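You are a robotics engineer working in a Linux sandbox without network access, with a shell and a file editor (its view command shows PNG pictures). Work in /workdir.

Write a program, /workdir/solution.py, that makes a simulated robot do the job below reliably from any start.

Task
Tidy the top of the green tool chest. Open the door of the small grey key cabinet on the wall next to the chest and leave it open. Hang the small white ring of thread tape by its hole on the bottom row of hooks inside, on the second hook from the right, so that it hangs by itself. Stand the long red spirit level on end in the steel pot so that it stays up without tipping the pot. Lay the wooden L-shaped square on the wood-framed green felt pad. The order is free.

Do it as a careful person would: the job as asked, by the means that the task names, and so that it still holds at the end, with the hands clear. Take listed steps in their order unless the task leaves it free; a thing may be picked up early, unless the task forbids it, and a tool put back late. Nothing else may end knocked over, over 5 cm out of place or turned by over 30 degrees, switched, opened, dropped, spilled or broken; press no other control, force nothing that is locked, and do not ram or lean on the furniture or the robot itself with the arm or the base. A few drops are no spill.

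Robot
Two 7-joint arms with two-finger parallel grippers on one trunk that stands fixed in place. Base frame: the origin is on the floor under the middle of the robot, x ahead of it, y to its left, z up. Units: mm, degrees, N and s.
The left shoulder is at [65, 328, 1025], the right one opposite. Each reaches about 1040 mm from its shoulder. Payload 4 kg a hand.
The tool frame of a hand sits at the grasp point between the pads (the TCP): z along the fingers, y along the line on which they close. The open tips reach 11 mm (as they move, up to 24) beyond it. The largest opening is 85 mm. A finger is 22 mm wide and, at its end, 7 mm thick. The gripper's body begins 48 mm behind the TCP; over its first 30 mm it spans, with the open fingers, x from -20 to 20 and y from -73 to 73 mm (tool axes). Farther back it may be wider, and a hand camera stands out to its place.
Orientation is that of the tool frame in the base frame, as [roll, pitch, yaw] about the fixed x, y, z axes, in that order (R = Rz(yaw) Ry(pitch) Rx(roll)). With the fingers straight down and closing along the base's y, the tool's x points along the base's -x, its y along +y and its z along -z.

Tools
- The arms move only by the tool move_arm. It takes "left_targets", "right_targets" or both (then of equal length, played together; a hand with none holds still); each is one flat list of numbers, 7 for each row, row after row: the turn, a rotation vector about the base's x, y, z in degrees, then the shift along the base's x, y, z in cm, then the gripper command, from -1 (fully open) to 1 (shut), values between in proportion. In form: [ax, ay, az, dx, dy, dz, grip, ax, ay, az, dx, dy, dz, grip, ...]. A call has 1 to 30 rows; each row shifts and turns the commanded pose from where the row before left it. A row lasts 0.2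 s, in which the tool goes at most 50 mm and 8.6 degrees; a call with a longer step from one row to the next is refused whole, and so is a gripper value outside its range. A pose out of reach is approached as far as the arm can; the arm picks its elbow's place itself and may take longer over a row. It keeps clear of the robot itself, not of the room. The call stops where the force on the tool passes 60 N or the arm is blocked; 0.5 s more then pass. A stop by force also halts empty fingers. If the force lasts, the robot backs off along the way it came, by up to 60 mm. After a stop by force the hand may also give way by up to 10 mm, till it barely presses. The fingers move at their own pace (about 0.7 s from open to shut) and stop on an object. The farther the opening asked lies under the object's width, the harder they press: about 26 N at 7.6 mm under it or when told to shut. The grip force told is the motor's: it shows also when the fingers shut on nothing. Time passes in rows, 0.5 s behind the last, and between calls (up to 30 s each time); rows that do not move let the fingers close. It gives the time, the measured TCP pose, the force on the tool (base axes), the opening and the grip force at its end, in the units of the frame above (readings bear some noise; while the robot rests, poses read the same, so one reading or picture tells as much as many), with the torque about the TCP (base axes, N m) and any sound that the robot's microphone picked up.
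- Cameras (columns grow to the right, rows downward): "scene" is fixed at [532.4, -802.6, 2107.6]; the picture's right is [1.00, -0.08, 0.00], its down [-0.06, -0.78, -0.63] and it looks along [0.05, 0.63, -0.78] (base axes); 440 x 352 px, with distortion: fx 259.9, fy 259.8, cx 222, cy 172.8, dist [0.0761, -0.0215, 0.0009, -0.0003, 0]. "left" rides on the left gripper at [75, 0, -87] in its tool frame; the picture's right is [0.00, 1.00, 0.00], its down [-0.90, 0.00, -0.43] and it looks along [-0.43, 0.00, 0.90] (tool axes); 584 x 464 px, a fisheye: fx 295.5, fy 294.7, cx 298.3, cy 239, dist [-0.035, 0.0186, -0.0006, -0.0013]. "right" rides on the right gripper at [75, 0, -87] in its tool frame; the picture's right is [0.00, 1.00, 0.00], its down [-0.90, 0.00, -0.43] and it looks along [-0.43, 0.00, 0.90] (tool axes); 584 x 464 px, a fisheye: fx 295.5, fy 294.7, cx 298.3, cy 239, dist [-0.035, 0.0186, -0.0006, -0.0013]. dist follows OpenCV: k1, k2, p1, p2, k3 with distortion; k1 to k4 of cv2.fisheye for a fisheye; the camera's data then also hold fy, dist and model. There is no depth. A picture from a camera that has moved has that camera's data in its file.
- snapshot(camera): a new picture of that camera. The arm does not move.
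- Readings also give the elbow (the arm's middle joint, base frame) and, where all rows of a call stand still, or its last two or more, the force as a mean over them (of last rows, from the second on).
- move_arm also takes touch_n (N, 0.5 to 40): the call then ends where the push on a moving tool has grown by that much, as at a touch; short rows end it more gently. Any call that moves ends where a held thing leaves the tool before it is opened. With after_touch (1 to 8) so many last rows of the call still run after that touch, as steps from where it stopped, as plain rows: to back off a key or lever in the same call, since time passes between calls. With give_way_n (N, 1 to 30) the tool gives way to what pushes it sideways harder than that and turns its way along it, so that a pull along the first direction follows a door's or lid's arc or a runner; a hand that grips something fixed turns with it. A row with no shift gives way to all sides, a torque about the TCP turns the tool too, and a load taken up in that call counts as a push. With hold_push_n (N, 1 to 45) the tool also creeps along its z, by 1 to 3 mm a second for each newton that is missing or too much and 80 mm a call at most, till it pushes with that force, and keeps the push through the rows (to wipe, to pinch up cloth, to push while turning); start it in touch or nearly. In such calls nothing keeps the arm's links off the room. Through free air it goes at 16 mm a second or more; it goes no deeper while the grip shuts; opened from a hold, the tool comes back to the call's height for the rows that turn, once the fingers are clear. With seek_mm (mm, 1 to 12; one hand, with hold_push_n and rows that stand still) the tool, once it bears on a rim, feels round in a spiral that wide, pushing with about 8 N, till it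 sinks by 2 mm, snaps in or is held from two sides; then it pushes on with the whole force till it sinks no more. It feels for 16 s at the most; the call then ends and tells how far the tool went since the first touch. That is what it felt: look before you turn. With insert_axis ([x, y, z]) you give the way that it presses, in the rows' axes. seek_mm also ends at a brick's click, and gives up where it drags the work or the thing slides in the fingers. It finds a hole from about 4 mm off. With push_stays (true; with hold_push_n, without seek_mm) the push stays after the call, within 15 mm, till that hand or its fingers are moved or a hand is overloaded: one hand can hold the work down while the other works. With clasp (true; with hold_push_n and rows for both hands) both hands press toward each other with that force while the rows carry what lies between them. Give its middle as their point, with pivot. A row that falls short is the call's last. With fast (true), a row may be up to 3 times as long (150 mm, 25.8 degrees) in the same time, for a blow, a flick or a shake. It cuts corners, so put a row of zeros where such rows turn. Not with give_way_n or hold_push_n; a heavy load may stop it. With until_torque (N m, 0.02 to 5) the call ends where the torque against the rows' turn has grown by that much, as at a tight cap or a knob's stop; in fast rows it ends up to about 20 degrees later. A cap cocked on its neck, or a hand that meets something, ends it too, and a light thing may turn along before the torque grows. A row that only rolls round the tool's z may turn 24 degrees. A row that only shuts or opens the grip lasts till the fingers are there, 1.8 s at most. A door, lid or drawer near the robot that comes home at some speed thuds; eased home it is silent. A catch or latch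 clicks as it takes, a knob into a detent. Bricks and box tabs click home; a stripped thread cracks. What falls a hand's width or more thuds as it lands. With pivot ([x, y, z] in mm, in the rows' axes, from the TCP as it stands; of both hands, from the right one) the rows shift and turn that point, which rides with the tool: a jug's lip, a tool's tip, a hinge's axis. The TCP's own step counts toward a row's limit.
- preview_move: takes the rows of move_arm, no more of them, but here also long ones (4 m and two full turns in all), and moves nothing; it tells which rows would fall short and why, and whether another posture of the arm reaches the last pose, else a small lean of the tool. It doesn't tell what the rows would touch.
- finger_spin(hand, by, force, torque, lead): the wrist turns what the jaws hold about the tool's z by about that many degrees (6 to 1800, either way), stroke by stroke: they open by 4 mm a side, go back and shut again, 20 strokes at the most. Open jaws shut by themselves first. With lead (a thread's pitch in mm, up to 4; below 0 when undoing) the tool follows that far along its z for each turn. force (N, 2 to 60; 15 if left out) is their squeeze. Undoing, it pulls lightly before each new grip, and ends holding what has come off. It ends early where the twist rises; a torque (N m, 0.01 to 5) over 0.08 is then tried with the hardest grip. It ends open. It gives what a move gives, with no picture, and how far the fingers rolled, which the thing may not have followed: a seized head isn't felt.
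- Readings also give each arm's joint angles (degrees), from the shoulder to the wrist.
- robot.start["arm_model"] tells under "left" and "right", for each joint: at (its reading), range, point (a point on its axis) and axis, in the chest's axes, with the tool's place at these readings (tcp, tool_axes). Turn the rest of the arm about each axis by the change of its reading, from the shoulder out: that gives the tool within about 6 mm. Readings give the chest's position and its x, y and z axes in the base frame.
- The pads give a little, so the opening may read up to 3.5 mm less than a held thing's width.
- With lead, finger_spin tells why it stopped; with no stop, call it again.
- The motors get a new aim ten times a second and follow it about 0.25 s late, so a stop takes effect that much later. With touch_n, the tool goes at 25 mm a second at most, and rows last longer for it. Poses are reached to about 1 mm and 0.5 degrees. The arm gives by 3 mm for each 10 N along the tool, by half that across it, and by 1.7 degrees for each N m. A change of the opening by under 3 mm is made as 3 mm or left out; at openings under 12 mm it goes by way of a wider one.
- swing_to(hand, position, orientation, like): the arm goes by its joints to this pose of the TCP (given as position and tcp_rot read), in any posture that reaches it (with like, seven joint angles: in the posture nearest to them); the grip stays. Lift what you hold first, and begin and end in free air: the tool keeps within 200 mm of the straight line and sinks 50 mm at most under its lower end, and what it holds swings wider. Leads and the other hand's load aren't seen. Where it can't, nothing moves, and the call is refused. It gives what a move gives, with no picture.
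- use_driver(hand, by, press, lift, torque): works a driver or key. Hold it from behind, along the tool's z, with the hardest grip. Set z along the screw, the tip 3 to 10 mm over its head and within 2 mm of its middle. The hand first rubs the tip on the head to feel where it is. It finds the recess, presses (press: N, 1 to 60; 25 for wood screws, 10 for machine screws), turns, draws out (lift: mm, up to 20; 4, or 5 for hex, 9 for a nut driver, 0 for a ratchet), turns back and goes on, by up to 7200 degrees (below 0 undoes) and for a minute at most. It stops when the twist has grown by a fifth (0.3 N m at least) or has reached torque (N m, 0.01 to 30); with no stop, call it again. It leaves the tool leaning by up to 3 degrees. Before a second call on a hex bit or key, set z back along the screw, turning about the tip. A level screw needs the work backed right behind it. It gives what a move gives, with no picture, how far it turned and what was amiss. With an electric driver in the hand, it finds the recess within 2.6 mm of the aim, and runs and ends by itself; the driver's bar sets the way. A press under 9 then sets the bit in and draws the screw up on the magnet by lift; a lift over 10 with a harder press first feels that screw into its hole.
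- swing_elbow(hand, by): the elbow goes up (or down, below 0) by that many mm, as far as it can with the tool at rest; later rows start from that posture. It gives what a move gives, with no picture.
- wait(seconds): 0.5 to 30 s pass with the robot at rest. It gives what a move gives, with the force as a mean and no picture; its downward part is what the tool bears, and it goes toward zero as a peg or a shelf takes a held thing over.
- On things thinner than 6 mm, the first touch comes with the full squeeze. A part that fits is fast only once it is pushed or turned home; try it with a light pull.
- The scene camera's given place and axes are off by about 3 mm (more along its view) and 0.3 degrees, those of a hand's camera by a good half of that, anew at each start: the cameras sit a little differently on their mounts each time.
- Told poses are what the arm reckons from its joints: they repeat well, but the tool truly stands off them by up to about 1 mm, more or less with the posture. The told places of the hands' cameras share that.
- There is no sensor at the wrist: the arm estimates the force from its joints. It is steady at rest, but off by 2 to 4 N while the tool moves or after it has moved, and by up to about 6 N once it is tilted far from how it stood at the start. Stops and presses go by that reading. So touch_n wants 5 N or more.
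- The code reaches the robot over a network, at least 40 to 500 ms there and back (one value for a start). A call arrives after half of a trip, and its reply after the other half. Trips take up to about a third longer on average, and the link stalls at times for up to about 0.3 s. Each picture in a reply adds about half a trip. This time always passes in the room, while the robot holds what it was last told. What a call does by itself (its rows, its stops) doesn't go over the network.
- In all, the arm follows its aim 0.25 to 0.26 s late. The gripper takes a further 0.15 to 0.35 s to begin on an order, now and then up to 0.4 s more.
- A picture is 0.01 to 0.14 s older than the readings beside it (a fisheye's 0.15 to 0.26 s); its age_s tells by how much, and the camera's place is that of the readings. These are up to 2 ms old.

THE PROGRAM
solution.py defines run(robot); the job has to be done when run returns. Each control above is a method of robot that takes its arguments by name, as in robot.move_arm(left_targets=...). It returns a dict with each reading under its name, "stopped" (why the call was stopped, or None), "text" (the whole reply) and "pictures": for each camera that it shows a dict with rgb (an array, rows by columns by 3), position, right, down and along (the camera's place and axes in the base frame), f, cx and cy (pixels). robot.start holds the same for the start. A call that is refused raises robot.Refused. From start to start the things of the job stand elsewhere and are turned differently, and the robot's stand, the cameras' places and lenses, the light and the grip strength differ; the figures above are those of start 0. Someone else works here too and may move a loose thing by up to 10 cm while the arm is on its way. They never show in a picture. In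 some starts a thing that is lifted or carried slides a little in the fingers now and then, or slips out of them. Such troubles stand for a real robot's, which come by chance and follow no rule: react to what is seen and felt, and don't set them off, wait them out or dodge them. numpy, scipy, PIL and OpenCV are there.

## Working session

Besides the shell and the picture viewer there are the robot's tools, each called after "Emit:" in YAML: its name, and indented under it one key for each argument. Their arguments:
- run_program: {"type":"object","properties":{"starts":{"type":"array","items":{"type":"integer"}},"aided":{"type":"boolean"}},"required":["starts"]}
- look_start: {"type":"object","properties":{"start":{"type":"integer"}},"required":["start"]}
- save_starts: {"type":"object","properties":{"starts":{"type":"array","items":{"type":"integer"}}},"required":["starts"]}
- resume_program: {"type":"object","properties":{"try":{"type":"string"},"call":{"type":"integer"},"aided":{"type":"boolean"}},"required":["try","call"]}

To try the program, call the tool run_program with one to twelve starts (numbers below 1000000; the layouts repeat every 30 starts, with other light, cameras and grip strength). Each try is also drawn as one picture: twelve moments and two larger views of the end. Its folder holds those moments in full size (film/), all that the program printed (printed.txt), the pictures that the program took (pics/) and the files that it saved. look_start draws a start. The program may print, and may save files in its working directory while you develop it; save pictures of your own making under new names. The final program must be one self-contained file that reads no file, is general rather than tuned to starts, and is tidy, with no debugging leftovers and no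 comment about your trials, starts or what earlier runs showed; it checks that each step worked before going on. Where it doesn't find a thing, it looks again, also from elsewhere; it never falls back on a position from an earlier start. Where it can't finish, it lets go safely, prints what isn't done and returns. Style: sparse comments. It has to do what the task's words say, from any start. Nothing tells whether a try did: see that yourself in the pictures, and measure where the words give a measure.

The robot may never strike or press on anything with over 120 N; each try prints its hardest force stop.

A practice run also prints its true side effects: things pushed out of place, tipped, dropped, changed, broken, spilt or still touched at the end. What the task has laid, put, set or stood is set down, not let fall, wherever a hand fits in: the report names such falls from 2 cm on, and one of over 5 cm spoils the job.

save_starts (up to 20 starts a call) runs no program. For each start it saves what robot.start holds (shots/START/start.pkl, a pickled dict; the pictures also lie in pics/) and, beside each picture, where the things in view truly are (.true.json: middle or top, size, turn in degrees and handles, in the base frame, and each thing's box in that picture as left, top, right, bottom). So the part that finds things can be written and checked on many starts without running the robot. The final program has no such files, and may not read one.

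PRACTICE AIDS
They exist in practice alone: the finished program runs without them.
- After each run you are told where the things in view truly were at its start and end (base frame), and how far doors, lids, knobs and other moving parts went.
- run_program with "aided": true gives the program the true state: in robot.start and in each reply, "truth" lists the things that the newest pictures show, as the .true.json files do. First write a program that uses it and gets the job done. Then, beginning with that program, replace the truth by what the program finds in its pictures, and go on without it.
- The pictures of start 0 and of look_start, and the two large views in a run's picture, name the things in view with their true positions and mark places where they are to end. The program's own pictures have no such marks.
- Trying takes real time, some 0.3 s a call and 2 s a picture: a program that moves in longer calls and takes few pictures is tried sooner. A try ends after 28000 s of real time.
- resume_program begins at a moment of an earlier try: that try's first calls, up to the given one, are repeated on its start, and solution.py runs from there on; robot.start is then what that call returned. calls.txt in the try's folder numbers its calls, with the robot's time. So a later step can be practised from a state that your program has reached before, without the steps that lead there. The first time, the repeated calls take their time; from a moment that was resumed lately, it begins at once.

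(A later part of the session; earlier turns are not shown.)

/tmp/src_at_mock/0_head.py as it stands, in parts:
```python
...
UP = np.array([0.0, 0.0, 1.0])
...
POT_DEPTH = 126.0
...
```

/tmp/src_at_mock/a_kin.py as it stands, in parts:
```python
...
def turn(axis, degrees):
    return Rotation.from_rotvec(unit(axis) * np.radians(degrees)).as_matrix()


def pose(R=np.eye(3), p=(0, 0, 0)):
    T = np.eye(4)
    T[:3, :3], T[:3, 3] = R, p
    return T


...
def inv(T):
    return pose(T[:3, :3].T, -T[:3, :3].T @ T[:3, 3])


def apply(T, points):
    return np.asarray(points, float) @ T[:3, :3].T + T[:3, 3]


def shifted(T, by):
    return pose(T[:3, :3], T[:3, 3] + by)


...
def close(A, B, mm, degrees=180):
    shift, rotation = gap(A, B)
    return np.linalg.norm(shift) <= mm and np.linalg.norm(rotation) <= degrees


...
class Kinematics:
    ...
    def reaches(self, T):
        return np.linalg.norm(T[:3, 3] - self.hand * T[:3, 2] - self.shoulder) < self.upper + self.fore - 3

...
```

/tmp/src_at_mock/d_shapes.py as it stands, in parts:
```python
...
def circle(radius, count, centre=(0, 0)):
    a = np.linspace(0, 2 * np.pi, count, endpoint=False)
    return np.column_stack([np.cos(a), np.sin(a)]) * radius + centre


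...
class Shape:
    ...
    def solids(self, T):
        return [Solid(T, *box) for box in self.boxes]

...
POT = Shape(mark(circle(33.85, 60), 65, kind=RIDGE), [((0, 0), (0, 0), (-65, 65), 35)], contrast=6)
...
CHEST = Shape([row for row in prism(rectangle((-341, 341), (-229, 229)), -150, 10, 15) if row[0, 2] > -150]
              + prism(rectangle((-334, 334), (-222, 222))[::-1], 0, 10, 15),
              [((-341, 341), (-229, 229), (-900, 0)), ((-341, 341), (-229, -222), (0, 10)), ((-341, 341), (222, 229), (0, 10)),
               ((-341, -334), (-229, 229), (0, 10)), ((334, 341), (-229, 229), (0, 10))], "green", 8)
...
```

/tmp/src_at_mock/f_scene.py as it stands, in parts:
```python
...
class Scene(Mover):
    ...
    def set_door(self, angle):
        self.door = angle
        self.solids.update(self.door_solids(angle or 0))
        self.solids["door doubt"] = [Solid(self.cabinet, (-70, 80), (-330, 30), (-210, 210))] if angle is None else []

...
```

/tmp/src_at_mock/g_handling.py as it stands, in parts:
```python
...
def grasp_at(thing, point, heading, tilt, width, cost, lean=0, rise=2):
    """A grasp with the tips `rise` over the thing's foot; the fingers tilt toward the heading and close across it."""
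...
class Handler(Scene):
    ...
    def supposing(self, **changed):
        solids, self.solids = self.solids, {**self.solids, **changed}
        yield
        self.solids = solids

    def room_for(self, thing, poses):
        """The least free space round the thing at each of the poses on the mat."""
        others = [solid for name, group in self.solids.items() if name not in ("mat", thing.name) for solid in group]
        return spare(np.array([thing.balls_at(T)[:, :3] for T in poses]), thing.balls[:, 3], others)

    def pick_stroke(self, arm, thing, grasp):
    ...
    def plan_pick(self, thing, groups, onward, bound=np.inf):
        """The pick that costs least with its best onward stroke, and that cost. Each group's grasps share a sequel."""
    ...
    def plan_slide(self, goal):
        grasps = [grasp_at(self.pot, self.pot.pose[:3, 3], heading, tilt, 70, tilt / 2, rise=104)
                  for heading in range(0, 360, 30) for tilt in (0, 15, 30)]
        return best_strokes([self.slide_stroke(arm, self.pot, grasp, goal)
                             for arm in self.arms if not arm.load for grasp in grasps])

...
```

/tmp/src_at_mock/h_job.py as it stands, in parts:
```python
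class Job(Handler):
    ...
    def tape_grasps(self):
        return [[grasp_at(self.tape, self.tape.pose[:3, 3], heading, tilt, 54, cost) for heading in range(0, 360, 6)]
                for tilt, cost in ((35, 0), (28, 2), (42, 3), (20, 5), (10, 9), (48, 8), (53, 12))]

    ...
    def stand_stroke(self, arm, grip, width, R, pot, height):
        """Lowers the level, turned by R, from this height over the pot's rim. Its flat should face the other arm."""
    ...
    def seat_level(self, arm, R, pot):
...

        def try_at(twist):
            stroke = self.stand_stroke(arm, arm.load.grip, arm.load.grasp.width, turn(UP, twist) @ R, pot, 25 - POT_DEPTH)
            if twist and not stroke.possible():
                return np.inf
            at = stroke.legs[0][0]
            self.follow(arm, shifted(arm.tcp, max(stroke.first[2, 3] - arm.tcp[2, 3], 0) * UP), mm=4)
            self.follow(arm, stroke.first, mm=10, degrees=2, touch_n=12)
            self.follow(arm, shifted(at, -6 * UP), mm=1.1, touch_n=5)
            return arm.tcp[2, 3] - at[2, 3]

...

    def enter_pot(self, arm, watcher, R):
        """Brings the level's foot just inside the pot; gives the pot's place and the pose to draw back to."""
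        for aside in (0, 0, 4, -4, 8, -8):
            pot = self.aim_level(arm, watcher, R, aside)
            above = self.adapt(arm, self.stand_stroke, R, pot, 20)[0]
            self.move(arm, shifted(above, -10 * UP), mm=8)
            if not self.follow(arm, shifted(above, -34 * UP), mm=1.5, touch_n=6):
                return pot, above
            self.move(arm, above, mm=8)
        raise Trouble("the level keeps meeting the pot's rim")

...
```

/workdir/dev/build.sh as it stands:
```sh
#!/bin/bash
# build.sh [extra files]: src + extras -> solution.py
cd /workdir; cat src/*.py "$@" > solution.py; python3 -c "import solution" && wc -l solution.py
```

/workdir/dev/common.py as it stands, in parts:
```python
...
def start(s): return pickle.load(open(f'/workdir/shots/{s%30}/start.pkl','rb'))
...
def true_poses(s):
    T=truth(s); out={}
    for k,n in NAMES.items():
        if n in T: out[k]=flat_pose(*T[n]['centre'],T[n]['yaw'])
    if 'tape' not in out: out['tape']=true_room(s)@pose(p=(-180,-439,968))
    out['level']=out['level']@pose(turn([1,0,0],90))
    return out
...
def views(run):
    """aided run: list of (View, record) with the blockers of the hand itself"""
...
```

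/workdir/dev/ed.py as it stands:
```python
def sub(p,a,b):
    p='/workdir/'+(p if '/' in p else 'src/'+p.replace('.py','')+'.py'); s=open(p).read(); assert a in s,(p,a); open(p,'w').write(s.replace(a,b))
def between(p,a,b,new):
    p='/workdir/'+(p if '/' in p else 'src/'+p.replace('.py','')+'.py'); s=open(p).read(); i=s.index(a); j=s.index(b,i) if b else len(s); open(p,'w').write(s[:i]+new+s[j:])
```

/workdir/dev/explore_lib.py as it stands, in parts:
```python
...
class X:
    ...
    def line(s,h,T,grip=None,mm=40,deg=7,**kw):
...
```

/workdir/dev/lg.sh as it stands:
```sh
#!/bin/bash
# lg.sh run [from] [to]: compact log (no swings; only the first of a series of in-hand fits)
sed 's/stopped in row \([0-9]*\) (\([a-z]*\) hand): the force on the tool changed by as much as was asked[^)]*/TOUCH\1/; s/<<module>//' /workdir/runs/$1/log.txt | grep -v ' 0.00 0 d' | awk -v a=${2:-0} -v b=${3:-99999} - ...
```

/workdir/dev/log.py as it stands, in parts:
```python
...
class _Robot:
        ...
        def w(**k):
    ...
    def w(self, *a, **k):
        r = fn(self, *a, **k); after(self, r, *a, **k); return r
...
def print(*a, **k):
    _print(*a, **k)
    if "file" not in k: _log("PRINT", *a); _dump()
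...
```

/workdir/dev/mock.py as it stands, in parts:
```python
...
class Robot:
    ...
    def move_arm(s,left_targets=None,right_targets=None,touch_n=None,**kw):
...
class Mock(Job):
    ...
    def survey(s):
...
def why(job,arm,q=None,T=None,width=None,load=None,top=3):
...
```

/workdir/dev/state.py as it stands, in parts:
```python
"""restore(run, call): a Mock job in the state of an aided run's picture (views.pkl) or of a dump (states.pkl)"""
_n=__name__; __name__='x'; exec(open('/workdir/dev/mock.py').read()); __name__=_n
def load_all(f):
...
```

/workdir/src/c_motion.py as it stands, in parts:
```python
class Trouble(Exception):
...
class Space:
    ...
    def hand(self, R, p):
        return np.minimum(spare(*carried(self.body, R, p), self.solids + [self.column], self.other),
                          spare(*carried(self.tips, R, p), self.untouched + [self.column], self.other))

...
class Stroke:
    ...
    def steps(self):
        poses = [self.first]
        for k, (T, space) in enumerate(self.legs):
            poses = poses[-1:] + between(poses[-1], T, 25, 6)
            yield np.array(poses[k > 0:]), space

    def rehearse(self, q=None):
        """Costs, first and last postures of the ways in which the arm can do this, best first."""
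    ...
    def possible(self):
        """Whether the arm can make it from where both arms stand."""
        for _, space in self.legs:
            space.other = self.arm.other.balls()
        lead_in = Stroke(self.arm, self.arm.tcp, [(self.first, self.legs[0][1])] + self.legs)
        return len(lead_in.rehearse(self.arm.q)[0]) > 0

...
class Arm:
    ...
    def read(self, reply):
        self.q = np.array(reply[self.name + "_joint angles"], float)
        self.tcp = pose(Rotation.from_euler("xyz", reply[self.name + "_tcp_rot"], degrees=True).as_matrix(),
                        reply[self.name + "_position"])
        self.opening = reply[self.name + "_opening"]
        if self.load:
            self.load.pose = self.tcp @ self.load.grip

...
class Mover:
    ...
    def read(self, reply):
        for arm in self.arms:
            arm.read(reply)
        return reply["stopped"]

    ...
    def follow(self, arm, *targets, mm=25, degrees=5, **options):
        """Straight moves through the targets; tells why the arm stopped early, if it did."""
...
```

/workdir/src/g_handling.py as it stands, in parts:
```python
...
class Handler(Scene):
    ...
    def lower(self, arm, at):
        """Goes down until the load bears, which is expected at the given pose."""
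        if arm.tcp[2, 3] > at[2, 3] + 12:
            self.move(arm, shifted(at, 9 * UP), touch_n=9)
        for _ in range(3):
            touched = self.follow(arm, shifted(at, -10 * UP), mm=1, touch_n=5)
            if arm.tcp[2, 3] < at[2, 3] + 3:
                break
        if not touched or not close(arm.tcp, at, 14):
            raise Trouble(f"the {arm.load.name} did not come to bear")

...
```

```bash
cd /workdir && dev/lg.sh 027_start45 375 440 | cut -c1-170; echo; dev/lg.sh 027_start44 262 290; echo; dev/lg.sh 027_start51 305 325
```

```text
[376.6 c134] mv r grip<seize 3 [0. 0. 0.] p [ 663.7 -345.6 986.9] F [-0.1 1.8 -1.9] o 29.9 
[379.0 c135] mv r take<lay_square 8 [-20.8 -19.1 69. ] p [ 642.6 -364.8 1055.5] F [-0.6 0.7 -3.1] o 29.9 
[380.3 c137] PIC 137 right picture<take
[380.3 c137] TRUE held square in tool [ 3.3 -42.9 30.7] [ 631. -317. 1036.] 133.0 6
[380.3 c137] grip square [ 0.2 -45. 34.1] [-135. 0. -90.]
[380.3 c137] PLAN carry<lay_square right 19 [ 894.6 -261.8 1121.8] [-180. -45. 15.1] 
[388.5 c141] PIC 141 right picture<lay_down
[388.5 c141] TRUE held square in tool [ 3.1 -43.5 32.8] [ 908. -213. 1101.] 105.0 9
[388.5 c141] grip square [ -3.2 -45. 36.2] [-135. 0. -90.]
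[391.2 c142] mv r lay_down<lay_square 4 [ 44.9 12.2 -82.2] p [ 939.2 -249.8 1040.5] F [-0.4 1.4 -0.8] o 29.9 
[392.5 c144] PIC 144 right picture<lay_down
[392.5 c144] TRUE held square in tool [ 2.7 -43.8 32.6] [ 952. -201. 1019.] 105.0 11
[392.5 c144] grip square [ -5.5 -45. 38.9] [-135. 0. -90.]
[394.5 c145] mv r lay_down<lay_square 1 [ 0.3 -0.2 3.3] p [ 939.4 -249.4 1043.3] F [-1. 1.6 -2.1] o 29.9 
[395.9 c146] mv r lower<lay_down 1 [ 0.2 -0.6 -15.9] p [ 940. -250.4 1026.8] F [-0.1 3. 0. ] o 29.9 
[400.5 c147] mv r lower<lay_down 19 [ -0.4 0.4 -18.4] p [ 940. -250.7 1013.4] F [-1.4 1.5 2.7] o 29.9 
[402.1 c148] mv r or_back_to<__exit__ 3 [-0.4 0.7 30. ] p [ 939.1 -249.7 1038.3] F [ 0.3 1.2 -2.7] o 29.9 
[402.1 c148] PRINT lay_square: the square did not come to bear
[402.1 c148] PLAN carry<lay_square right 9 [ 895.3 -261.9 1129.3] [-180. -45. 14.9] 
[404.9 c151] PIC 151 right picture<lay_down
[404.9 c151] TRUE held square in tool [ 2. -43. 33.7] [ 909. -213. 1107.] 105.0 11
[404.9 c151] grip square [ -5.3 -45. 38.6] [-135. 0. -90.]
[407.6 c152] mv r lay_down<lay_square 4 [ 44. 11.3 -86.3] p [ 939.4 -250.6 1043.7] F [-1.4 0.5 -1.5] o 29.9 
[408.9 c154] PIC 154 right picture<lay_down
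[408.9 c154] TRUE held square in tool [ 2.1 -43. 33.3] [ 952. -202. 1021.] 105.0 11
[408.9 c154] grip square [ -5.4 -45. 38.5] [-135. 0. -90.]
[410.9 c155] mv r lay_down<lay_square 1 [ 1.2 0.1 -0. ] p [ 940.5 -250.2 1042.2] F [ 0.4 0.6 -2. ] o 29.9 
[413.1 c156] mv r lower<lay_down 1 [ -0.4 0.3 -15.1] p [ 940.3 -251. 1027.9] F [-0.2 2.2 -1.2] o 29.9 
[417.9 c157] mv r lower<lay_down 20 [ -0.2 1.1 -19.8] p [ 940.5 -249.6 1012.3] F [-1.7 1.1 2.5] o 29.9 
[420.0 c158] mv r or_back_to<__exit__ 3 [-0.4 -0.3 30.8] p [ 940.2 -248.6 1039.4] F [-2.6 2.3 -2.4] o 29.9 
[420.0 c158] PRINT lay_square: the square did not come to bear
[420.0 c158] PLAN carry<lay_square right 9 [ 895.8 -261.7 1129. ] [180. -45. 15.] 
[422.9 c161] PIC 161 right picture<lay_down
[422.9 c161] TRUE held square in tool [ 3.2 -43.6 32.2] [ 909. -213. 1109.] 105.0 6
[422.9 c161] grip square [ -0.6 -45. 34. ] [-135. 0. -90.]
[422.9 c161] PLAN chest_views<locate left 60 [ 575.6 -151.8 1275.5] [180. -45.2 -45. ] 
[436.9 c167] PIC 167 left picture<chest_views
[436.9 c167] TRUE held square in tool [ 3.8 -43.2 32.9] [ 910. -213. 1109.] 105.0 6
[436.9 c167] fit POT sighting<update 0.93 56 d [ 0.8 -3.1 0. ] [0. 0. 0.]
[436.9 c167] fit PAD sighting<update 0.91 103 d [ 0.2 -3.1 0. ] [ 0. 0. -0.5]

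[266.2 c97] PIC 97 right picture<seize
[267.5 c98] mv r seize<take 1 [ 1.5 -1.4 -0.1] p [ 600.4 -210.4 1051.1] F [ 0.6 -2.3 -0.9] o 62.0 
[271.2 c99] mv r seize<take 4 [ 27.2 21.9 -66.4] p [ 628.5 -188.1 984.9] F [ 0. -1.5 0.2] o 62.0 
[272.3 c101] PIC 101 right picture<seize
[278.8 c102] mv r grip<seize 3 [0. 0. 0.] p [ 623. -183.2 986.2] F [-10.5 1.6 5.3] o 38.6 
[281.0 c103] mv r grip<seize 3 [0. 0. 0.] p [ 623.5 -183.5 986. ] F [ 0.4 -1.5 -0.4] o 62.4 
[283.1 c104] mv r or_back_to<__exit__ 7 [-22.8 -26.8 65.2] p [ 604.8 -214.7 1050. ] F [ 0.3 -2.1 -2.1] o 62.4 
[283.1 c104] PRINT lay_square: the fingers missed the square
[283.1 c104] PLAN seize<take right 37 [ 618. -215. 1051.2] [-180. -55. -51.] tilt 55 lean 0

[306.0 c117] PIC 117 right picture<lay_down
[306.0 c117] TRUE held square in tool [22.5 45.6 46.2] [ 949. -165. 1012.] -136.0 0
[306.0 c117] grip square [23.5 45. 47. ] [180. 45. 180.]
[307.9 c118] mv r lay_down<lay_square 1 [ 0.7 -0. -0.1] p [ 883.8 -165.9 1027.5] F [ 2.6 -1.4 -0.5] o 29.9 
[309.9 c119] mv r lower<lay_down 1 [ -0.7 -0.8 -14.9] p [ 882.8 -167.6 1012.7] F [ 3.4 -1.3 1.4] o 29.9 
[313.4 c120] mv r lower<lay_down 20 [ 0.3 0.9 -19.1] p [ 883. -167.6 1003.9] F [ 2.4 -0.2 2.8] o 29.9 TOUCH15
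[315.3 c121] mv r grip<release 3 [0. 0. 0.] p [ 883. -167.7 1004. ] F [ 2.8 -0.9 1.4] o 61.9 
[318.0 c122] mv r release<lay_down 10 [-32.5 -31.4 110.5] p [ 851.3 -198.7 1114.8] F [0.8 0. 1.7] o 61.9 
[319.1 c124] PIC 124 right picture<lay_down
[319.1 c124] TRUE square [ 950. -166. 987.] -136.0 0
[319.1 c124] fit LEVEL sighting<update 1.00 28 d [-3.2 2.5 0. ] [ 0. -0. 0.3]
[319.1 c124] fit SQUARE sighting<update 0.67 89 d [-0.5 1.3 0. ] [ 0. 0. -0.6]
[319.1 c124] PRINT lay_square: the square does not show where it was
[319.1 c124] PLAN chest_views<locate right 28 [ 625. -306.4 1281.5] [167.4 -24.7 28.3] 
[323.4 c127] PIC 127 right picture<chest_views
```

```bash
cd /workdir && cat > solution.py <<'E'
import numpy as np
def run(robot):
    st = {"p": np.array(robot.start["right_position"])}
    def mv(d, n, rz=0, **k):
        r = robot.move_arm(right_targets=[0, 0, rz / n, 0, 0, d / 10 / n, 1] * n, **k)
        st["p"] = np.array(r["right_position"]); st["F"] = r["right_wrist_force"]
    def snap(tag):
        t = {x["name"]: x for x in robot.snapshot(camera="left")["truth"]}
        st["l"] = np.array(t["spirit level"]["centre"], float)
        print(tag, "F", st.get("F"), "pot", t["stick pot"]["centre"], t["stick pot"]["yaw"], t["stick pot"]["tilt"], "level", st["l"], t["spirit level"]["tilt"])
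    snap("start")
    top = st["p"][2] - (st["l"][2] - 1189)
    for tw in (0, 6, 6, 6, -24):
        if tw:
            mv(top + 60 - st["p"][2], 12); snap("lifted")
            pv = (st["l"] - st["p"]) * [1, 1, 0]
            mv(0, max(3, abs(tw) // 2), tw, pivot=pv.tolist())
        mv(top + 28 - st["p"][2], 5, touch_n=12)
        mv(-33, 30, touch_n=5); snap(f"down {tw}")
E
grep -n "" runs/027_start44/calls.txt | sed -n 166,170p | cut -c1-120
```

```text
166:166 408.5 s wait
167:167 408.7 s snapshot
168:168 409.8 s move_arm
169:169 413.9 s move_arm
170:170 416.2 s move_arm
```

Emit:
resume_program:
  try: "027_start44"
  call: 168
  aided: true

```text
start 44: the program ran to its end; ended at 465 s after 28 calls; force stops 0; side effects: spirit level is still touched; picture: runs/028_start44/film.png
truly, at the start (base frame, mm): key cabinet door middle [791.0, 267.0, 1480.0], turned to 0.0 degrees (shut 0.0, open 105.0); thread tape middle [863.0, -71.0, 968.0], turned 45.0 degrees; spirit level middle [718.0, -357.0, 986.0], turned 45.0 degrees; stick pot middle [796.0, -144.0, 1025.0], turned -165.0 degrees; clamping square middle [672.0, -210.0, 969.0], turned -51.0 degrees; felted display panel middle [963.0, -308.0, 969.0], turned -50.0 degrees; top left locker door middle [196.0, -621.0, 1357.0], turned to 0.0 degrees (shut 0.0, open 105.0); first aid cabinet door middle [416.0, 557.0, 1480.0], turned to 0.0 degrees (shut 0.0, open 105.0)
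truly, at the end (base frame, mm): key cabinet door middle [566.0, 269.0, 1480.0], turned to 97.4 degrees (shut 0.0, open 105.0); thread tape middle [858.0, 262.0, 1373.0], turned 132.0 degrees; bottom fourth key hook top [862.0, 264.0, 1378.0], turned -45.0 degrees; spirit level middle [760.0, -164.0, 1190.0], turned 91.0 degrees; stick pot middle [760.0, -167.0, 1025.0], turned -158.0 degrees; clamping square middle [995.0, -288.0, 987.0], turned -5.0 degrees; felted display panel middle [963.0, -308.0, 969.0], turned -50.0 degrees; top tool cabinet drawer middle [729.0, -234.0, 872.0], slid to 0.0 (shut 0.0, open 375.0); hammer middle [799.0, -488.0, 976.0], turned 45.0 degrees; second tool cabinet drawer middle [729.0, -234.0, 779.0], slid to 0.0 (shut 0.0, open 375.0)
truly, parts that move: key cabinet door turns from 0 (shut) to 105 (open) degrees: 0 at the start, 0 to 97.4 on the way, 97.4 at the end; top left locker door turns from 0 (shut) to 105 (open) degrees: 0 at the start, 0 to 0 on the way, 0 at the end; first aid cabinet door turns from 0 (shut) to 105 (open) degrees: 0 at the start, 0 to 0 on the way, 0 at the end; top tool cabinet drawer slides from 0 (shut) to 375 (open) mm: 0 at the start, 0 to 0 on the way, 0 at the end; second tool cabinet drawer slides from 0 (shut) to 375 (open) mm: 0 at the start, 0 to 0 on the way, 0 at the end; third tool cabinet drawer slides from 0 (shut) to 375 (open) mm: 0 at the start, 0 to 0 on the way, 0 at the end; fourth tool cabinet drawer slides from 0 (shut) to 375 (open) mm: 0 at the start, 0 to 0 on the way, 0 at the end
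start F None pot [760.0, -163.0, 1025.0] -165.0 0 level [ 760. -164. 1296.] 90
down 0 F [1.6, -3.2, -2.8] pot [760.0, -164.0, 1025.0] -165.0 0 level [ 760. -164. 1205.] 90
lifted F [1.1, -4.0, -6.7] pot [760.0, -163.0, 1025.0] -166.0 0 level [ 760. -164. 1249.] 90
down 6 F [-0.3, -3.5, -3.1] pot [761.0, -163.0, 1025.0] -166.0 0 level [ 760. -164. 1207.] 90
lifted F [2.0, -3.3, -8.2] pot [763.0, -167.0, 1032.0] -165.0 3 level [ 760. -164. 1250.] 90
down 6 F [1.4, -3.5, -2.2] pot [760.0, -168.0, 1025.0] -155.0 0 level [ 760. -165. 1204.] 89
lifted F [1.6, -2.0, -5.8] pot [760.0, -168.0, 1025.0] -157.0 0 level [ 760. -164. 1249.] 89
down 6 F [1.3, -3.3, -3.9] pot [760.0, -168.0, 1025.0] -157.0 0 level [ 760. -165. 1202.] 89
lifted F [1.3, -1.7, -5.1] pot [760.0, -167.0, 1025.0] -158.0 0 level [ 760. -164. 1249.] 89
down -24 F [1.5, -2.9, -2.8] pot [760.0, -167.0, 1025.0] -158.0 0 level [ 760. -164. 1190.] 90
```

```bash
cd /workdir && cat dev/ed.py && python3 - <<'E'
exec(open('dev/ed.py').read())
between('h_job', '''
        def try_at(twist):''', '''
    def enter_pot(''', '''
        height = 9
        for tries, twist in enumerate((0, 6, 11, -6, -3, 3, 9, -9, -5)):
            stroke = self.stand_stroke(arm, arm.load.grip, arm.load.grasp.width, turn(UP, twist) @ R, pot,
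                                       height + 18 - POT_DEPTH)
            at = stroke.legs[0][0]
            if tries:
                if not stroke.possible():
                    continue
                self.follow(arm, shifted(arm.tcp, 18 * UP), mm=4)
            self.follow(arm, stroke.first, shifted(at, 27 * UP), mm=10, degrees=2, touch_n=12)
            self.follow(arm, shifted(at, -5 * UP), mm=1.1, touch_n=5)
            height = arm.tcp[2, 3] - at[2, 3]
            if height < 5 + tries:
                return
        if height > 35:
            raise Trouble("the level does not go down into the pot")
''')
sub('g_handling', '''            touched = self.follow(arm, shifted(at, -10 * UP), mm=1, touch_n=5)''', '''            touched = self.follow(arm, shifted(at, -18 * UP), mm=1, touch_n=5)''')
sub('g_handling', '''not close(arm.tcp, at, 14):''', '''not close(arm.tcp, shifted(at, -3 * UP), 17):''')
E
sed -n '/def seat_level/,/def enter_pot/p' src/h_job.py; cat dev/mock.py
```

```text
def sub(p,a,b):
    p='/workdir/'+(p if '/' in p else 'src/'+p.replace('.py','')+'.py'); s=open(p).read(); assert a in s,(p,a); open(p,'w').write(s.replace(a,b))
def between(p,a,b,new):
    p='/workdir/'+(p if '/' in p else 'src/'+p.replace('.py','')+'.py'); s=open(p).read(); i=s.index(a); j=s.index(b,i) if b else len(s); open(p,'w').write(s[:i]+new+s[j:])
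    def seat_level(self, arm, R, pot):
        """Goes down inside the pot, which narrows. Where the level catches above the bottom, it is lifted and turned."""

        height = 9
        for tries, twist in enumerate((0, 6, 11, -6, -3, 3, 9, -9, -5)):
            stroke = self.stand_stroke(arm, arm.load.grip, arm.load.grasp.width, turn(UP, twist) @ R, pot,
                                       height + 18 - POT_DEPTH)
            at = stroke.legs[0][0]
            if tries:
                if not stroke.possible():
                    continue
                self.follow(arm, shifted(arm.tcp, 18 * UP), mm=4)
            self.follow(arm, stroke.first, shifted(at, 27 * UP), mm=10, degrees=2, touch_n=12)
            self.follow(arm, shifted(at, -5 * UP), mm=1.1, touch_n=5)
            height = arm.tcp[2, 3] - at[2, 3]
            if height < 5 + tries:
                return
        if height > 35:
            raise Trouble("the level does not go down into the pot")

    def enter_pot(self, arm, watcher, R):
"""Kinematic mock: perfect perception, real planning. usage: mock.py starts... [-v] [-m seed (move things)]"""
exec(open('/workdir/dev/common.py').read())
VERB='-v' in sys.argv
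class Refused(Exception): pass
if __name__=='__main__': fit=lambda shape,T,*a,**k: Fit(T,1.,99)
class Robot:
    Refused=Refused
    def __init__(s,n):
        s.start=start(n); s.job=None; s.calls=0; s.t=0; s.open={'left':85.,'right':85.}; s.least={}
        s.q={a:np.array(s.start[a+'_joint angles']) for a in ('left','right')}
    def reply(s,stopped=None):
        s.calls+=1; r={'stopped':stopped}
        for a in s.job.arms:
            T=a.kin.forward(s.q[a.name]); r[a.name+'_joint angles']=s.q[a.name]; r[a.name+'_position']=T[:3,3]
            r[a.name+'_tcp_rot']=roll_pitch_yaw(T[:3,:3]); r[a.name+'_opening']=s.open[a.name]
        return r
    def wait(s,seconds): s.t+=seconds; return s.reply()
    def swing_to(s,hand,position,orientation,like):
        s.t+=1+.045*np.abs(s.q[hand]-like).max(); s.q[hand]=np.array(like); return s.reply()
    def move_arm(s,left_targets=None,right_targets=None,touch_n=None,**kw):
        a=s.job.arms[left_targets is None]; rows=np.reshape(left_targets or right_targets,(-1,7)); T=a.kin.forward(s.q[a.name])
        w=(1-rows[0,6])/2*85; stop=None
        s.open[a.name]=w if w>0 else s.job.expect
        for r in rows:
            T=pose(Rotation.from_rotvec(r[:3],degrees=True).as_matrix()@T[:3,:3],T[:3,3]+10*r[3:6]); s.t+=.2
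            s.q[a.name]=a.kin.track(s.q[a.name],T)[0][0]
            if touch_n==5 and T[2,3]<s.job.floor: stop='touch'; break
        return s.reply(stop)
class Mock(Job):
    def __init__(s,r,n):
        r.job=s; s.n=n; super().__init__(r); s.expect=33; s.log=[]
    def picture(s,arm): s.robot.t+=.8; return True
    def survey(s):
        s.set_chest(true_room(s.n)@pose(p=(-391,-559,960))); P=true_poses(s.n)
        s.solids['clutter']=[Solid(s.chest,(-345,345),(-235,235),(0,140))]
        g=s.chest_views()
        assert next(g,None), 'no chest view'
        if '-m' in sys.argv:
            rng=np.random.default_rng(int(sys.argv[sys.argv.index('-m')+1])*100+s.n); th={t.name:t for t in s.things}
            ham=[Solid(s.chest,(-290,28),(-198,-82),(0,32))]
            for k in rng.permutation(list(P)):
                for _ in range(30):
                    a=rng.uniform(0,360); T=shifted(P[k],turn(UP,a)[:,0]*rng.uniform(40,100)); T[:3,:3]=turn(UP,rng.uniform(-25,25))@T[:3,:3]
                    pts=apply(T,th[k].shape.edges[:,0]); pts[:,2]=968; L=apply(inv(s.chest),pts)
                    if abs(L[:,0]).max()<330 and abs(L[:,1]).max()<218 and min(so.distance(pts).min() for so in ham+[x for j in P if j!=k for x in th[j].shape.solids(P[j])])>12: P[k]=T; break
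        for t in s.things: s.put(t,P[t.name])
        s.solids['clutter']=[Solid(s.chest,(-290,28),(-198,-82),(0,32))]
    def find_cabinet(s): assert next(s.cabinet_views(),None); s.door=0; s.set_cabinet(s.cabinet)
    def measure_door(s,v): return s.door
    def measure_hooks(s,v): return True
    def measure_grip(s,*a): pass
    def confirm(s,*a,**k): return True
    def seat_level(s,arm,R,pot): s.floor=(s.stand_stroke(arm,s.level.grip,22,R,pot,0).legs[0][0])[2,3]; s.log.append('tw'+''.join(str(int(s.stand_stroke(arm,s.level.grip,22,turn(UP,t)@R,pot,-101).possible())) for t in (12,6,-6,-12))); super().seat_level(arm,R,pot)
    def locate(s,t): t.sure=True
    def shows_tape_hung(s,v): return True
    def lay_down(s,st): super().lay_down(st); s.log.append('hy%.0f'%np.abs(apply(inv(s.pad.pose)@s.square.pose,SQUARE.edges[:,0]))[:,1].max())
    def lower(s,arm,at): s.floor=at[2,3]; super().lower(arm,at)
    def seize(s,thing,p,*a):
        g=p.stroke.grasp; s.expect=g.width; z=(thing.pose@inv(g.grip))[:3,:3]
        s.log.append(f'{thing.name}[t{np.degrees(np.arcsin(z[2,0])):.0f} l{g.lean}]' if thing is not s.pot else f'POT{np.linalg.norm(p.stroke.goal-thing.pose[:3,3]):.0f}'); return super().seize(thing,p,*a)
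    def travel(s,plan):
        who=sys._getframe(1).f_code.co_name; t=s.robot.t
        a=super().travel(plan); s.log.append(f'{who[:4]}:{a.name[0]}{plan.cost:.0f}' + (f'({s.robot.t-t:.0f}s)' if VERB else '')); return a
    def park(s,arm,*a):
        q=arm.q; super().park(arm,*a)
        if (q!=arm.q).any(): s.log.append('P'+arm.name[0])
    def drive(s,arm,goals):
        try: super().drive(arm,goals)
        except Trouble:
            sp=s.present_space(arm); sp.other=arm.other.balls()
            print('NOWAY',arm.name,arm.q,sp(arm.q),why(s,arm,arm.q),'->',goals[0],sp(goals),why(s,arm,goals[0])); raise
    def attempt(s,step,tries): return super().attempt(step,2)
    def set_aside(s,arm): s.log.append('ASIDE'); super().set_aside(arm)
def why(job,arm,q=None,T=None,width=None,load=None,top=3):
    out=[]; width=width or arm.opening
    if q is not None:
        J,_,R,p=arm.kin.chain(q); parts={'link':link_balls(J)}
    else: R,p=T[None,:3,:3],T[None,:3,3]; parts={}
    parts['body']=carried(gripper_balls(width),R,p); parts['fing']=carried(finger_balls(width),R,p)
    if arm.load: parts['load']=carried(arm.load.balls_at(arm.load.grip),R,p)
    ob=arm.other.balls()
    for n,(c,r) in parts.items():
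        for k,g in job.solids.items():
            for i,so in enumerate(g):
                d=so.distance(c[0])-r; out.append((round(d.min(),1),f'{n}{d.argmin()}',f'{k}{i}'))
        d=cdist(c[0],ob[:,:3])-r[:,None]-ob[:,3]; i,k=np.unravel_index(d.argmin(),d.shape); out.append((round(d.min(),1),f'{n}{i}',f'other{k}'))
    return [(float(a),b,c) for a,b,c in sorted(out)[:top]]
if __name__=='__main__':
    args=sys.argv[1:]
    if '-m' in args: del args[args.index('-m'):args.index('-m')+2]
    for n in [int(a) for a in args if a[0]!='-']:
        t=time.time(); r=Robot(n); j=Mock(r,n); print(n,end=' '); j.run(); print('    ',' '.join(j.log),f'| calls {r.calls} sim {r.t:.0f} cpu {time.time()-t:.0f}',flush=True)
```

```bash
cd /workdir && export OMP_NUM_THREADS=1 OPENBLAS_NUM_THREADS=1 && python3 - <<'E'
exec(open('dev/ed.py').read())
sub('h_job','''lifted and turned."""

        height''','''lifted and turned."""
        height''')
E
dev/build.sh dev/log.py; grep -A9 -E "^(2|8|9) " /tmp/m1.txt | grep -E "^[0-9]|^ |Not done|job is" | cut -c1-200 | head -30
cat > /tmp/vis.py <<'E'
import sys
sys.argv=['x','-m','1']
src=open('/workdir/dev/mock.py').read().split("if __name__=='__main__':\n    args")[0]
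exec(src)
import cv2
ims=[]
for n in (2,26,9,8):
    r=Robot(n); j=Mock(r,n); j.survey()
    im=np.full((420,560,3),255,np.uint8)
    def px(p): 
        L=apply(inv(j.chest),p); return (int(280-L[0]*0.7),int(190+L[1]*0.7))
    for T,sh,c in [(j.chest,CHEST,(0,128,0))]+[(t.pose,t.shape,(0,0,200)) for t in j.things]+[(true_poses(n)[t.name],t.shape,(200,200,200)) for t in j.things]:
        for e in sh.edges: cv2.line(im,px(apply(T,e[0])),px(apply(T,e[1])),c,1)
    cv2.putText(im,str(n),(5,20),0,0.7,(0,0,0)); ims.append(im)
    for a in j.arms: print(n,a.name,'shoulder in chest',apply(inv(j.chest),a.kin.shoulder).round(),'tape dist',np.linalg.norm(j.tape.pose[:3,3]-a.kin.shoulder).round(),'level',np.linalg.norm(j.level.pose[:3,3]-a.kin.shoulder).round())
cv2.imwrite('/workdir/pics/m.png',np.vstack([np.hstack(ims[:2]),np.hstack(ims[2:])]))
E
python3 /tmp/vis.py
```

```text
1935 solution.py
2 hang_tape: no hand reaches the tape
The job is done.
     Pl look:r30 look:r12 Pr pull:l56 look:l15 square[t55 l0] Pl seiz:r41 carr:r35 hy60 level[t14 l6] seiz:r25 carr:r15 stan:l32 tw1111 tape[t53 l0] Pl seiz:r80 ASIDE set_:r37 tape[t35 l0] Pr seiz:l32
3 The job is done.
     Pl look:r30 look:r12 pull:r64 look:r15 tape[t42 l0] seiz:r24 carr:r31 square[t55 l0] seiz:r41 carr:r65 hy53 level[t14 l0] seiz:r11 carr:r15 stan:l37 tw1111 | calls 74 sim 155 cpu 37
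4 The job is done.
8 stand_level: no hand reaches the level
Not done: stand the level in the pot.
     Pl look:r30 look:r14 Pr pull:l74 look:l14 tape[t35 l0] seiz:l16 carr:l34 POT80 Pl seiz:r81 square[t45 l0] Pl seiz:r24 carr:r25 hy59 POT65 seiz:r55 | calls 76 sim 152 cpu 123
9 hang_tape: no hand reaches the tape
Not done: hang up the tape.
     look:r30 look:r12 Pl pull:r64 look:r15 POT38 seiz:r47 square[t55 l0] seiz:r25 carr:r27 hy59 level[t14 l12] seiz:r41 carr:r18 stan:l31 tw0111 | calls 69 sim 135 cpu 63
2 left shoulder in chest [-123.  921.   65.] tape dist 911.0 level 945.0
2 right shoulder in chest [-590.  454.   65.] tape dist 858.0 level 698.0
26 left shoulder in chest [-123.  921.   65.] tape dist 963.0 level 902.0
26 right shoulder in chest [-590.  454.   65.] tape dist 948.0 level 661.0
9 left shoulder in chest [ -23. 1021.   65.] tape dist 1004.0 level 1010.0
9 right shoulder in chest [-490.  554.   65.] tape dist 915.0 level 722.0
8 left shoulder in chest [-73. 971.  65.] tape dist 851.0 level 1019.0
8 right shoulder in chest [-540.  504.   65.] tape dist 830.0 level 712.0
```

View /workdir/pics/m.png

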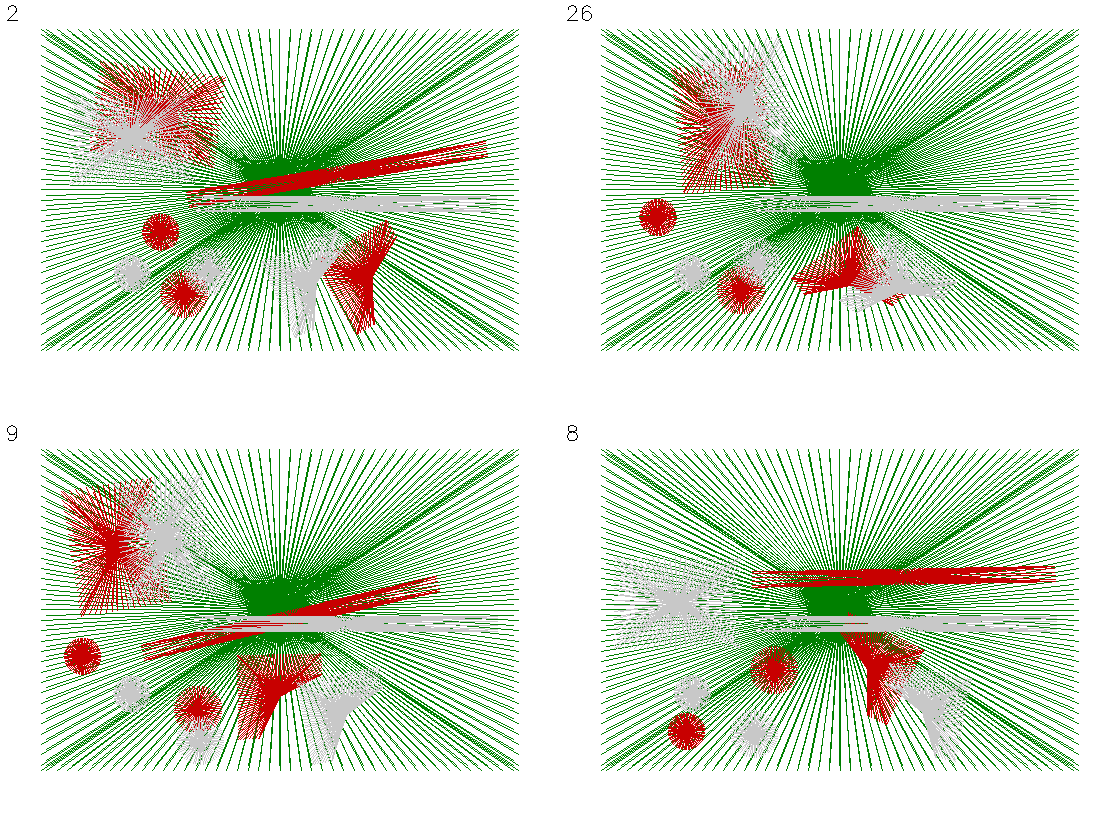

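```bash
cd /workdir && export OMP_NUM_THREADS=1 OPENBLAS_NUM_THREADS=1 && cat dev/state.py | head -40; python3 - <<'E'
import pickle,glob,numpy as np
names={'thread tape':'tape','spirit level':'level','stick pot':'pot','clamping square':'square','felted display panel':'pad'}
n=0
for d in sorted(glob.glob('runs/0*_start*/views.pkl')):
    f=open(d,'rb'); last={}; touched=set(); n+=1
    while True:
        try: v=pickle.load(f)
        except Exception: break
        for a in v['arms'].values():
            if a['load']: touched.add(a['load'])
        for t in v['truth']:
            k=names.get(t['name'])
            if not k: continue
            c=np.array(t['centre'],float)
            if k in last and k not in touched and np.linalg.norm(c-last[k][0])>12 and abs(c[2]-last[k][0][2])<3:
                print(d[5:17],k,last[k][0],'->',(c-last[k][0])[:2],'turn',round(t['yaw']-last[k][1]),'call',v['call'])
            last[k]=(c,t['yaw'])
print(n)
E
```

```text
"""restore(run, call): a Mock job in the state of an aided run's picture (views.pkl) or of a dump (states.pkl)"""
_n=__name__; __name__='x'; exec(open('/workdir/dev/mock.py').read()); __name__=_n
def load_all(f):
    out=[]
    with open(f,'rb') as h:
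        while True:
            try: out.append(pickle.load(h))
            except EOFError: return out
def restore(run,call):
    n=int(run.split('start')[1]); r=Robot(n); j=Mock(r,n); j.floor=0
    if os.path.exists(f'/workdir/runs/{run}/states.pkl'):
        s=[x for x in load_all(f'/workdir/runs/{run}/states.pkl') if x['call']<=call][-1]
        for a in j.arms: a.kin.__dict__.update(s['arms'][a.name]['kin'])
        j.set_chest(s['chest']); j.door=s['door']; j.set_cabinet(s['cabinet'])
        j.solids['clutter']=[]
        for d in s['clutter']: so=Solid.__new__(Solid); so.__dict__.update(d); j.solids['clutter'].append(so)
        for t in j.things:
            d=s['things'][t.name]; t.__dict__.update(d); t.grasp=d['grasp'] and Grasp(*d['grasp']); j.put(t,t.pose,t.sure)
        for a in j.arms:
            d=s['arms'][a.name]; r.q[a.name]=d['q']; r.open[a.name]=d['opening']; a.parked=d['parked']; a.width=d['width']
            a.load=d['load'] and getattr(j,d['load'])
        j.read(r.reply()); j.pot_home=s['pot_home']
        return j
    recs=[x for x in load_all(f'/workdir/runs/{run}/views.pkl') if x['call']<=call]
    j.set_chest(true_room(n)@pose(p=(-391,-559,960))); j.set_door(95); j.solids['clutter']=[Solid(j.chest,(-290,28),(-198,-82),(0,32))]
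    for t in j.things: j.put(t,true_poses(n)[t.name])
    for rec in recs:
        for t in rec['truth']:
            for k,nm in NAMES.items():
                if t['name']==nm and k!='level': j.put(getattr(j,k),flat_pose(*t['centre'],t.get('yaw',0)))
    for a in j.arms:
        d=recs[-1]['arms'][a.name]; r.q[a.name]=d['q']; r.open[a.name]=d['opening']; a.parked=False
        if d['load']:
            t=a.load=getattr(j,d['load']); t.grip=d['grip']; t.grasp=Grasp(d['nominal'],0,round(d['opening']),0); t.rest=t.taken_at=t.pose; j.put(t,t.pose)
    j.read(r.reply()); return j
def explain(j,stroke):
    arm=stroke.arm; q=arm.q[None]; lead=Stroke(arm,arm.tcp,[(stroke.first,stroke.legs[0][1])]+stroke.legs); load=arm.load
    for k,(Ts,space) in enumerate(lead.steps()):
        worst=(99,None)
        for T in Ts:
017_start3/v pot [ 770. -185. 1025.] -> [  3. -79.] turn 0 call 55
017_start3/v pot [ 773. -264. 1025.] -> [ 0. 65.] turn 0 call 98
017_start3/v pot [ 773. -199. 1025.] -> [20. 48.] turn 0 call 158
017_start8/v pot [ 760.  -93. 1025.] -> [-18. -33.] turn 0 call 51
019_start3/v pot [ 770. -185. 1025.] -> [ 29. -57.] turn 1 call 48
019_start3/v pot [ 799. -242. 1025.] -> [-20.  46.] turn -1 call 97
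019_start3/v pot [ 779. -196. 1025.] -> [13. 47.] turn 0 call 134
019_start8/v pot [ 760.  -93. 1025.] -> [-18. -32.] turn 0 call 52
024_start0/v pot [ 750. -190. 1025.] -> [-18. -29.] turn 2 call 45
024_start1/v pot [ 772.  -51. 1025.] -> [-33. -17.] turn 2 call 51
024_start22/ pot [ 725.  -87. 1025.] -> [-32. -17.] turn 0 call 47
024_start7/v tape [610. 610. 968.] -> [ 57. -58.] turn 1 call 41
025_start22/ pot [ 725.  -87. 1025.] -> [-33. -17.] turn 1 call 46
025_start36/ pot [ 580. -673. 1025.] -> [-30. -19.] turn -1 call 48
025_start40/ pot [ 767.  -47. 1025.] -> [-31. -16.] turn 0 call 48
025_start40/ tape [863.   0. 968.] -> [-15.  58.] turn 0 call 60
025_start42/ pot [ 655. -115. 1025.] -> [85. -6.] turn 0 call 68
026_start35/ tape [ 863. -141.  968.] -> [ 36. -85.] turn 0 call 38
026_start35/ pot [ 781. -229. 1025.] -> [-18.  34.] turn -1 call 54
026_start35/ square [ 586. -407.  969.] -> [-10.  10.] turn -2 call 114
026_start36/ pot [ 580. -673. 1025.] -> [-30. -19.] turn -1 call 45
026_start39/ pot [ 747. -163. 1025.] -> [-19. -35.] turn 0 call 46
026_start40/ pot [ 767.  -47. 1025.] -> [-32. -17.] turn 0 call 48
027_start43/ pot [ 791. -122. 1025.] -> [-19. -33.] turn 0 call 54
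027_start44/ pot [ 796. -144. 1025.] -> [-36. -19.] turn 1 call 58
027_start45/ pot [ 781. -218. 1025.] -> [-33. -18.] turn 1 call 48
027_start45/ pot [ 748. -236. 1025.] -> [33. 57.] turn 0 call 123
027_start46/ tape [ 863. -141.  968.] -> [34. 63.] turn 1 call 38
027_start46/ pot [ 754. -235. 1025.] -> [-17.  35.] turn 1 call 82
027_start47/ pot [ 767. -192. 1025.] -> [-17. -31.] turn 0 call 46
027_start48/ pot [ 761. -269. 1025.] -> [-20.  33.] turn -1 call 73
027_start50/ pot [ 745. -109. 1025.] -> [-18. -33.] turn 1 call 54
027_start51/ pot [ 754.  -82. 1025.] -> [-40. -68.] turn 0 call 49
027_start51/ pot [ 714. -150. 1025.] -> [33. 57.] turn 1 call 95
39
```

```bash
cd /workdir && export OMP_NUM_THREADS=1 OPENBLAS_NUM_THREADS=1 && cat > /tmp/far.py <<'E'
import sys
sys.argv=['x','-m','1']
exec(open('/workdir/dev/state.py').read())
from collections import Counter
for n in (26,9):
    r=Robot(n); j=Mock(r,n); j.survey(); j.set_door(97)
    print(n,'tape in chest',apply(inv(j.chest),j.tape.pose[:3,3]).round(),'pot',apply(inv(j.chest),j.pot.pose[:3,3]).round())
    for drop in ([],['pot'],['pot','level','square','pad']):
      with j.supposing(**{k:[] for k in drop}):
        for arm in j.arms:
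            out=[]
            for tilt in (35,42,48,53,57,60):
                c=Counter()
                for h in range(0,360,6):
                    s=j.pick_stroke(arm,j.tape,grasp_at(j.tape,j.tape.pose[:3,3],h,tilt,54,0))
                    if not all(arm.kin.reaches(T) for T in [s.first]+[T for T,_ in s.legs]): continue
                    if min(sp.hand(Ts[:,:3,:3],Ts[:,:3,3]).min() for Ts,sp in s.steps())<0:
                        T=s.legs[0][0]; c['hand:'+[w for w in why(j,arm,T=T,width=85,top=30) if not(w[1].startswith('fing') and w[2].startswith('mat')) and not w[2].startswith('other')][0][2]]+=1; continue
                    c['ok' if len(s.rehearse()[0]) else 'arm']+=1
                if c: out.append((tilt,dict(c)))
            print('  ',drop,arm.name,out)
E
python3 /tmp/far.py; grep -n "CHEST\b\|CHEST =" -A4 src/d_shapes.py | head -30; grep -n "def reaches" -A10 src/a_kin.py
```

```text
26 tape in chest [260.  39.   8.] pot [142. 143.  65.]
   [] left [(53, {'hand:pot0': 4}), (57, {'ok': 1, 'hand:pot0': 6}), (60, {'hand:pot0': 7, 'ok': 1})]
   [] right [(53, {'hand:pot0': 7}), (57, {'hand:pot0': 7, 'hand:level1': 2}), (60, {'hand:pot0': 7, 'hand:level1': 3})]
   ['pot'] left [(53, {'ok': 4}), (57, {'ok': 7}), (60, {'hand:pad0': 1, 'ok': 7})]
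   ['pot'] right [(53, {'hand:pad0': 3, 'ok': 4}), (57, {'hand:pad0': 4, 'ok': 4, 'hand:level1': 1}), (60, {'hand:pad0': 5, 'ok': 2, 'hand:level1': 3})]
   ['pot', 'level', 'square', 'pad'] left [(53, {'ok': 4}), (57, {'ok': 7}), (60, {'ok': 8})]
   ['pot', 'level', 'square', 'pad'] right [(53, {'ok': 7}), (57, {'ok': 9}), (60, {'ok': 10})]
9 tape in chest [282.  66.   8.] pot [117. 142.  65.]
   [] left []
   [] right [(42, {'hand:level1': 1, 'hand:pot0': 1}), (48, {'hand:level1': 5, 'hand:pot0': 4}), (53, {'hand:level1': 7, 'hand:pot0': 4}), (57, {'hand:level1': 8, 'hand:pot0': 5}), (60, {'hand:level1': 8, 'hand:pot0': 5})]
   ['pot'] left []
   ['pot'] right [(42, {'hand:level1': 2}), (48, {'hand:level1': 9}), (53, {'hand:level1': 11}), (57, {'hand:level1': 13}), (60, {'hand:level1': 13})]
   ['pot', 'level', 'square', 'pad'] left []
   ['pot', 'level', 'square', 'pad'] right [(42, {'ok': 2}), (48, {'ok': 9}), (53, {'ok': 11}), (57, {'ok': 13}), (60, {'ok': 13})]
101:CHEST = Shape([row for row in prism(rectangle((-341, 341), (-229, 229)), -150, 10, 15) if row[0, 2] > -150]
102-              + prism(rectangle((-334, 334), (-222, 222))[::-1], 0, 10, 15),
103-              [((-341, 341), (-229, 229), (-900, 0)), ((-341, 341), (-229, -222), (0, 10)), ((-341, 341), (222, 229), (0, 10)),
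104-               ((-341, -334), (-229, 229), (0, 10)), ((334, 341), (-229, 229), (0, 10))], "green", 8)
105-# The key cabinet's origin is the middle of its hinge; its x points into the wall, its y to the left.
--
127:CABINET_FROM_CHEST = (391, 559, 520)
117:    def reaches(self, T):
118-        return np.linalg.norm(T[:3, 3] - self.hand * T[:3, 2] - self.shoulder) < self.upper + self.fore - 3
119-
120-    def track(self, q, T, rounds=4):
121-        """The postures next to q that reach T (one pose or one each), and how far they miss it."""
122-        q = np.array(np.atleast_2d(q), float)
123-        for k in range(rounds + 1):
124-            P, A, R, p = self.chain(q)
125-            D = T[..., :3, :3] @ R.transpose(0, 2, 1)
126-            r = np.column_stack([D[:, 2, 1] - D[:, 1, 2], D[:, 0, 2] - D[:, 2, 0], D[:, 1, 0] - D[:, 0, 1]]) / 2
127-            e = np.hstack([(T[..., :3, 3] - p) / 300, r])
```

```bash
cd /workdir && export OMP_NUM_THREADS=1 OPENBLAS_NUM_THREADS=1 && cat > /tmp/far.py <<'E'
import sys
sys.argv=['x','-m','1']
exec(open('/workdir/dev/state.py').read())
r=Robot(26); j=Mock(r,26); j.survey(); j.set_door(97)
pot=j.pot; home=pot.pose[:3,3]
with j.supposing(pot=[]): p,c=j.plan_pick(j.tape,j.tape_grasps(),j.hang_strokes); print('free',c,p and p.cost)
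for radius in (38,80,120):
    for x,y in circle(radius,12):
        goal=pose(p=home+[x,y,0]); room=j.room_for(pot,[pot.pose]+between(pot.pose,goal,10,360))
        if room[-1]>8 and room.min()>min(room[0]-1,6):
            with j.supposing(pot=POT.solids(goal)): b,t=j.plan_pick(j.tape,j.tape_grasps(),j.hang_strokes)
            s=b and j.plan_slide(goal[:3,3])
            print(radius,round(x),round(y),round(t) if b else None,s and round(s.cost))
E
python3 /tmp/far.py
```

```text
free 436.4795120087596 36.47951200875961
38 38 0 None None
38 33 19 None None
38 19 33 None None
38 0 38 451 None
38 -38 0 464 None
38 -33 -19 478 None
38 0 -38 479 None
38 19 -33 None None
38 33 -19 None None
80 80 0 None None
80 69 40 None None
80 40 69 451 None
80 69 -40 None None
120 104 60 None None
120 60 104 436 None
```

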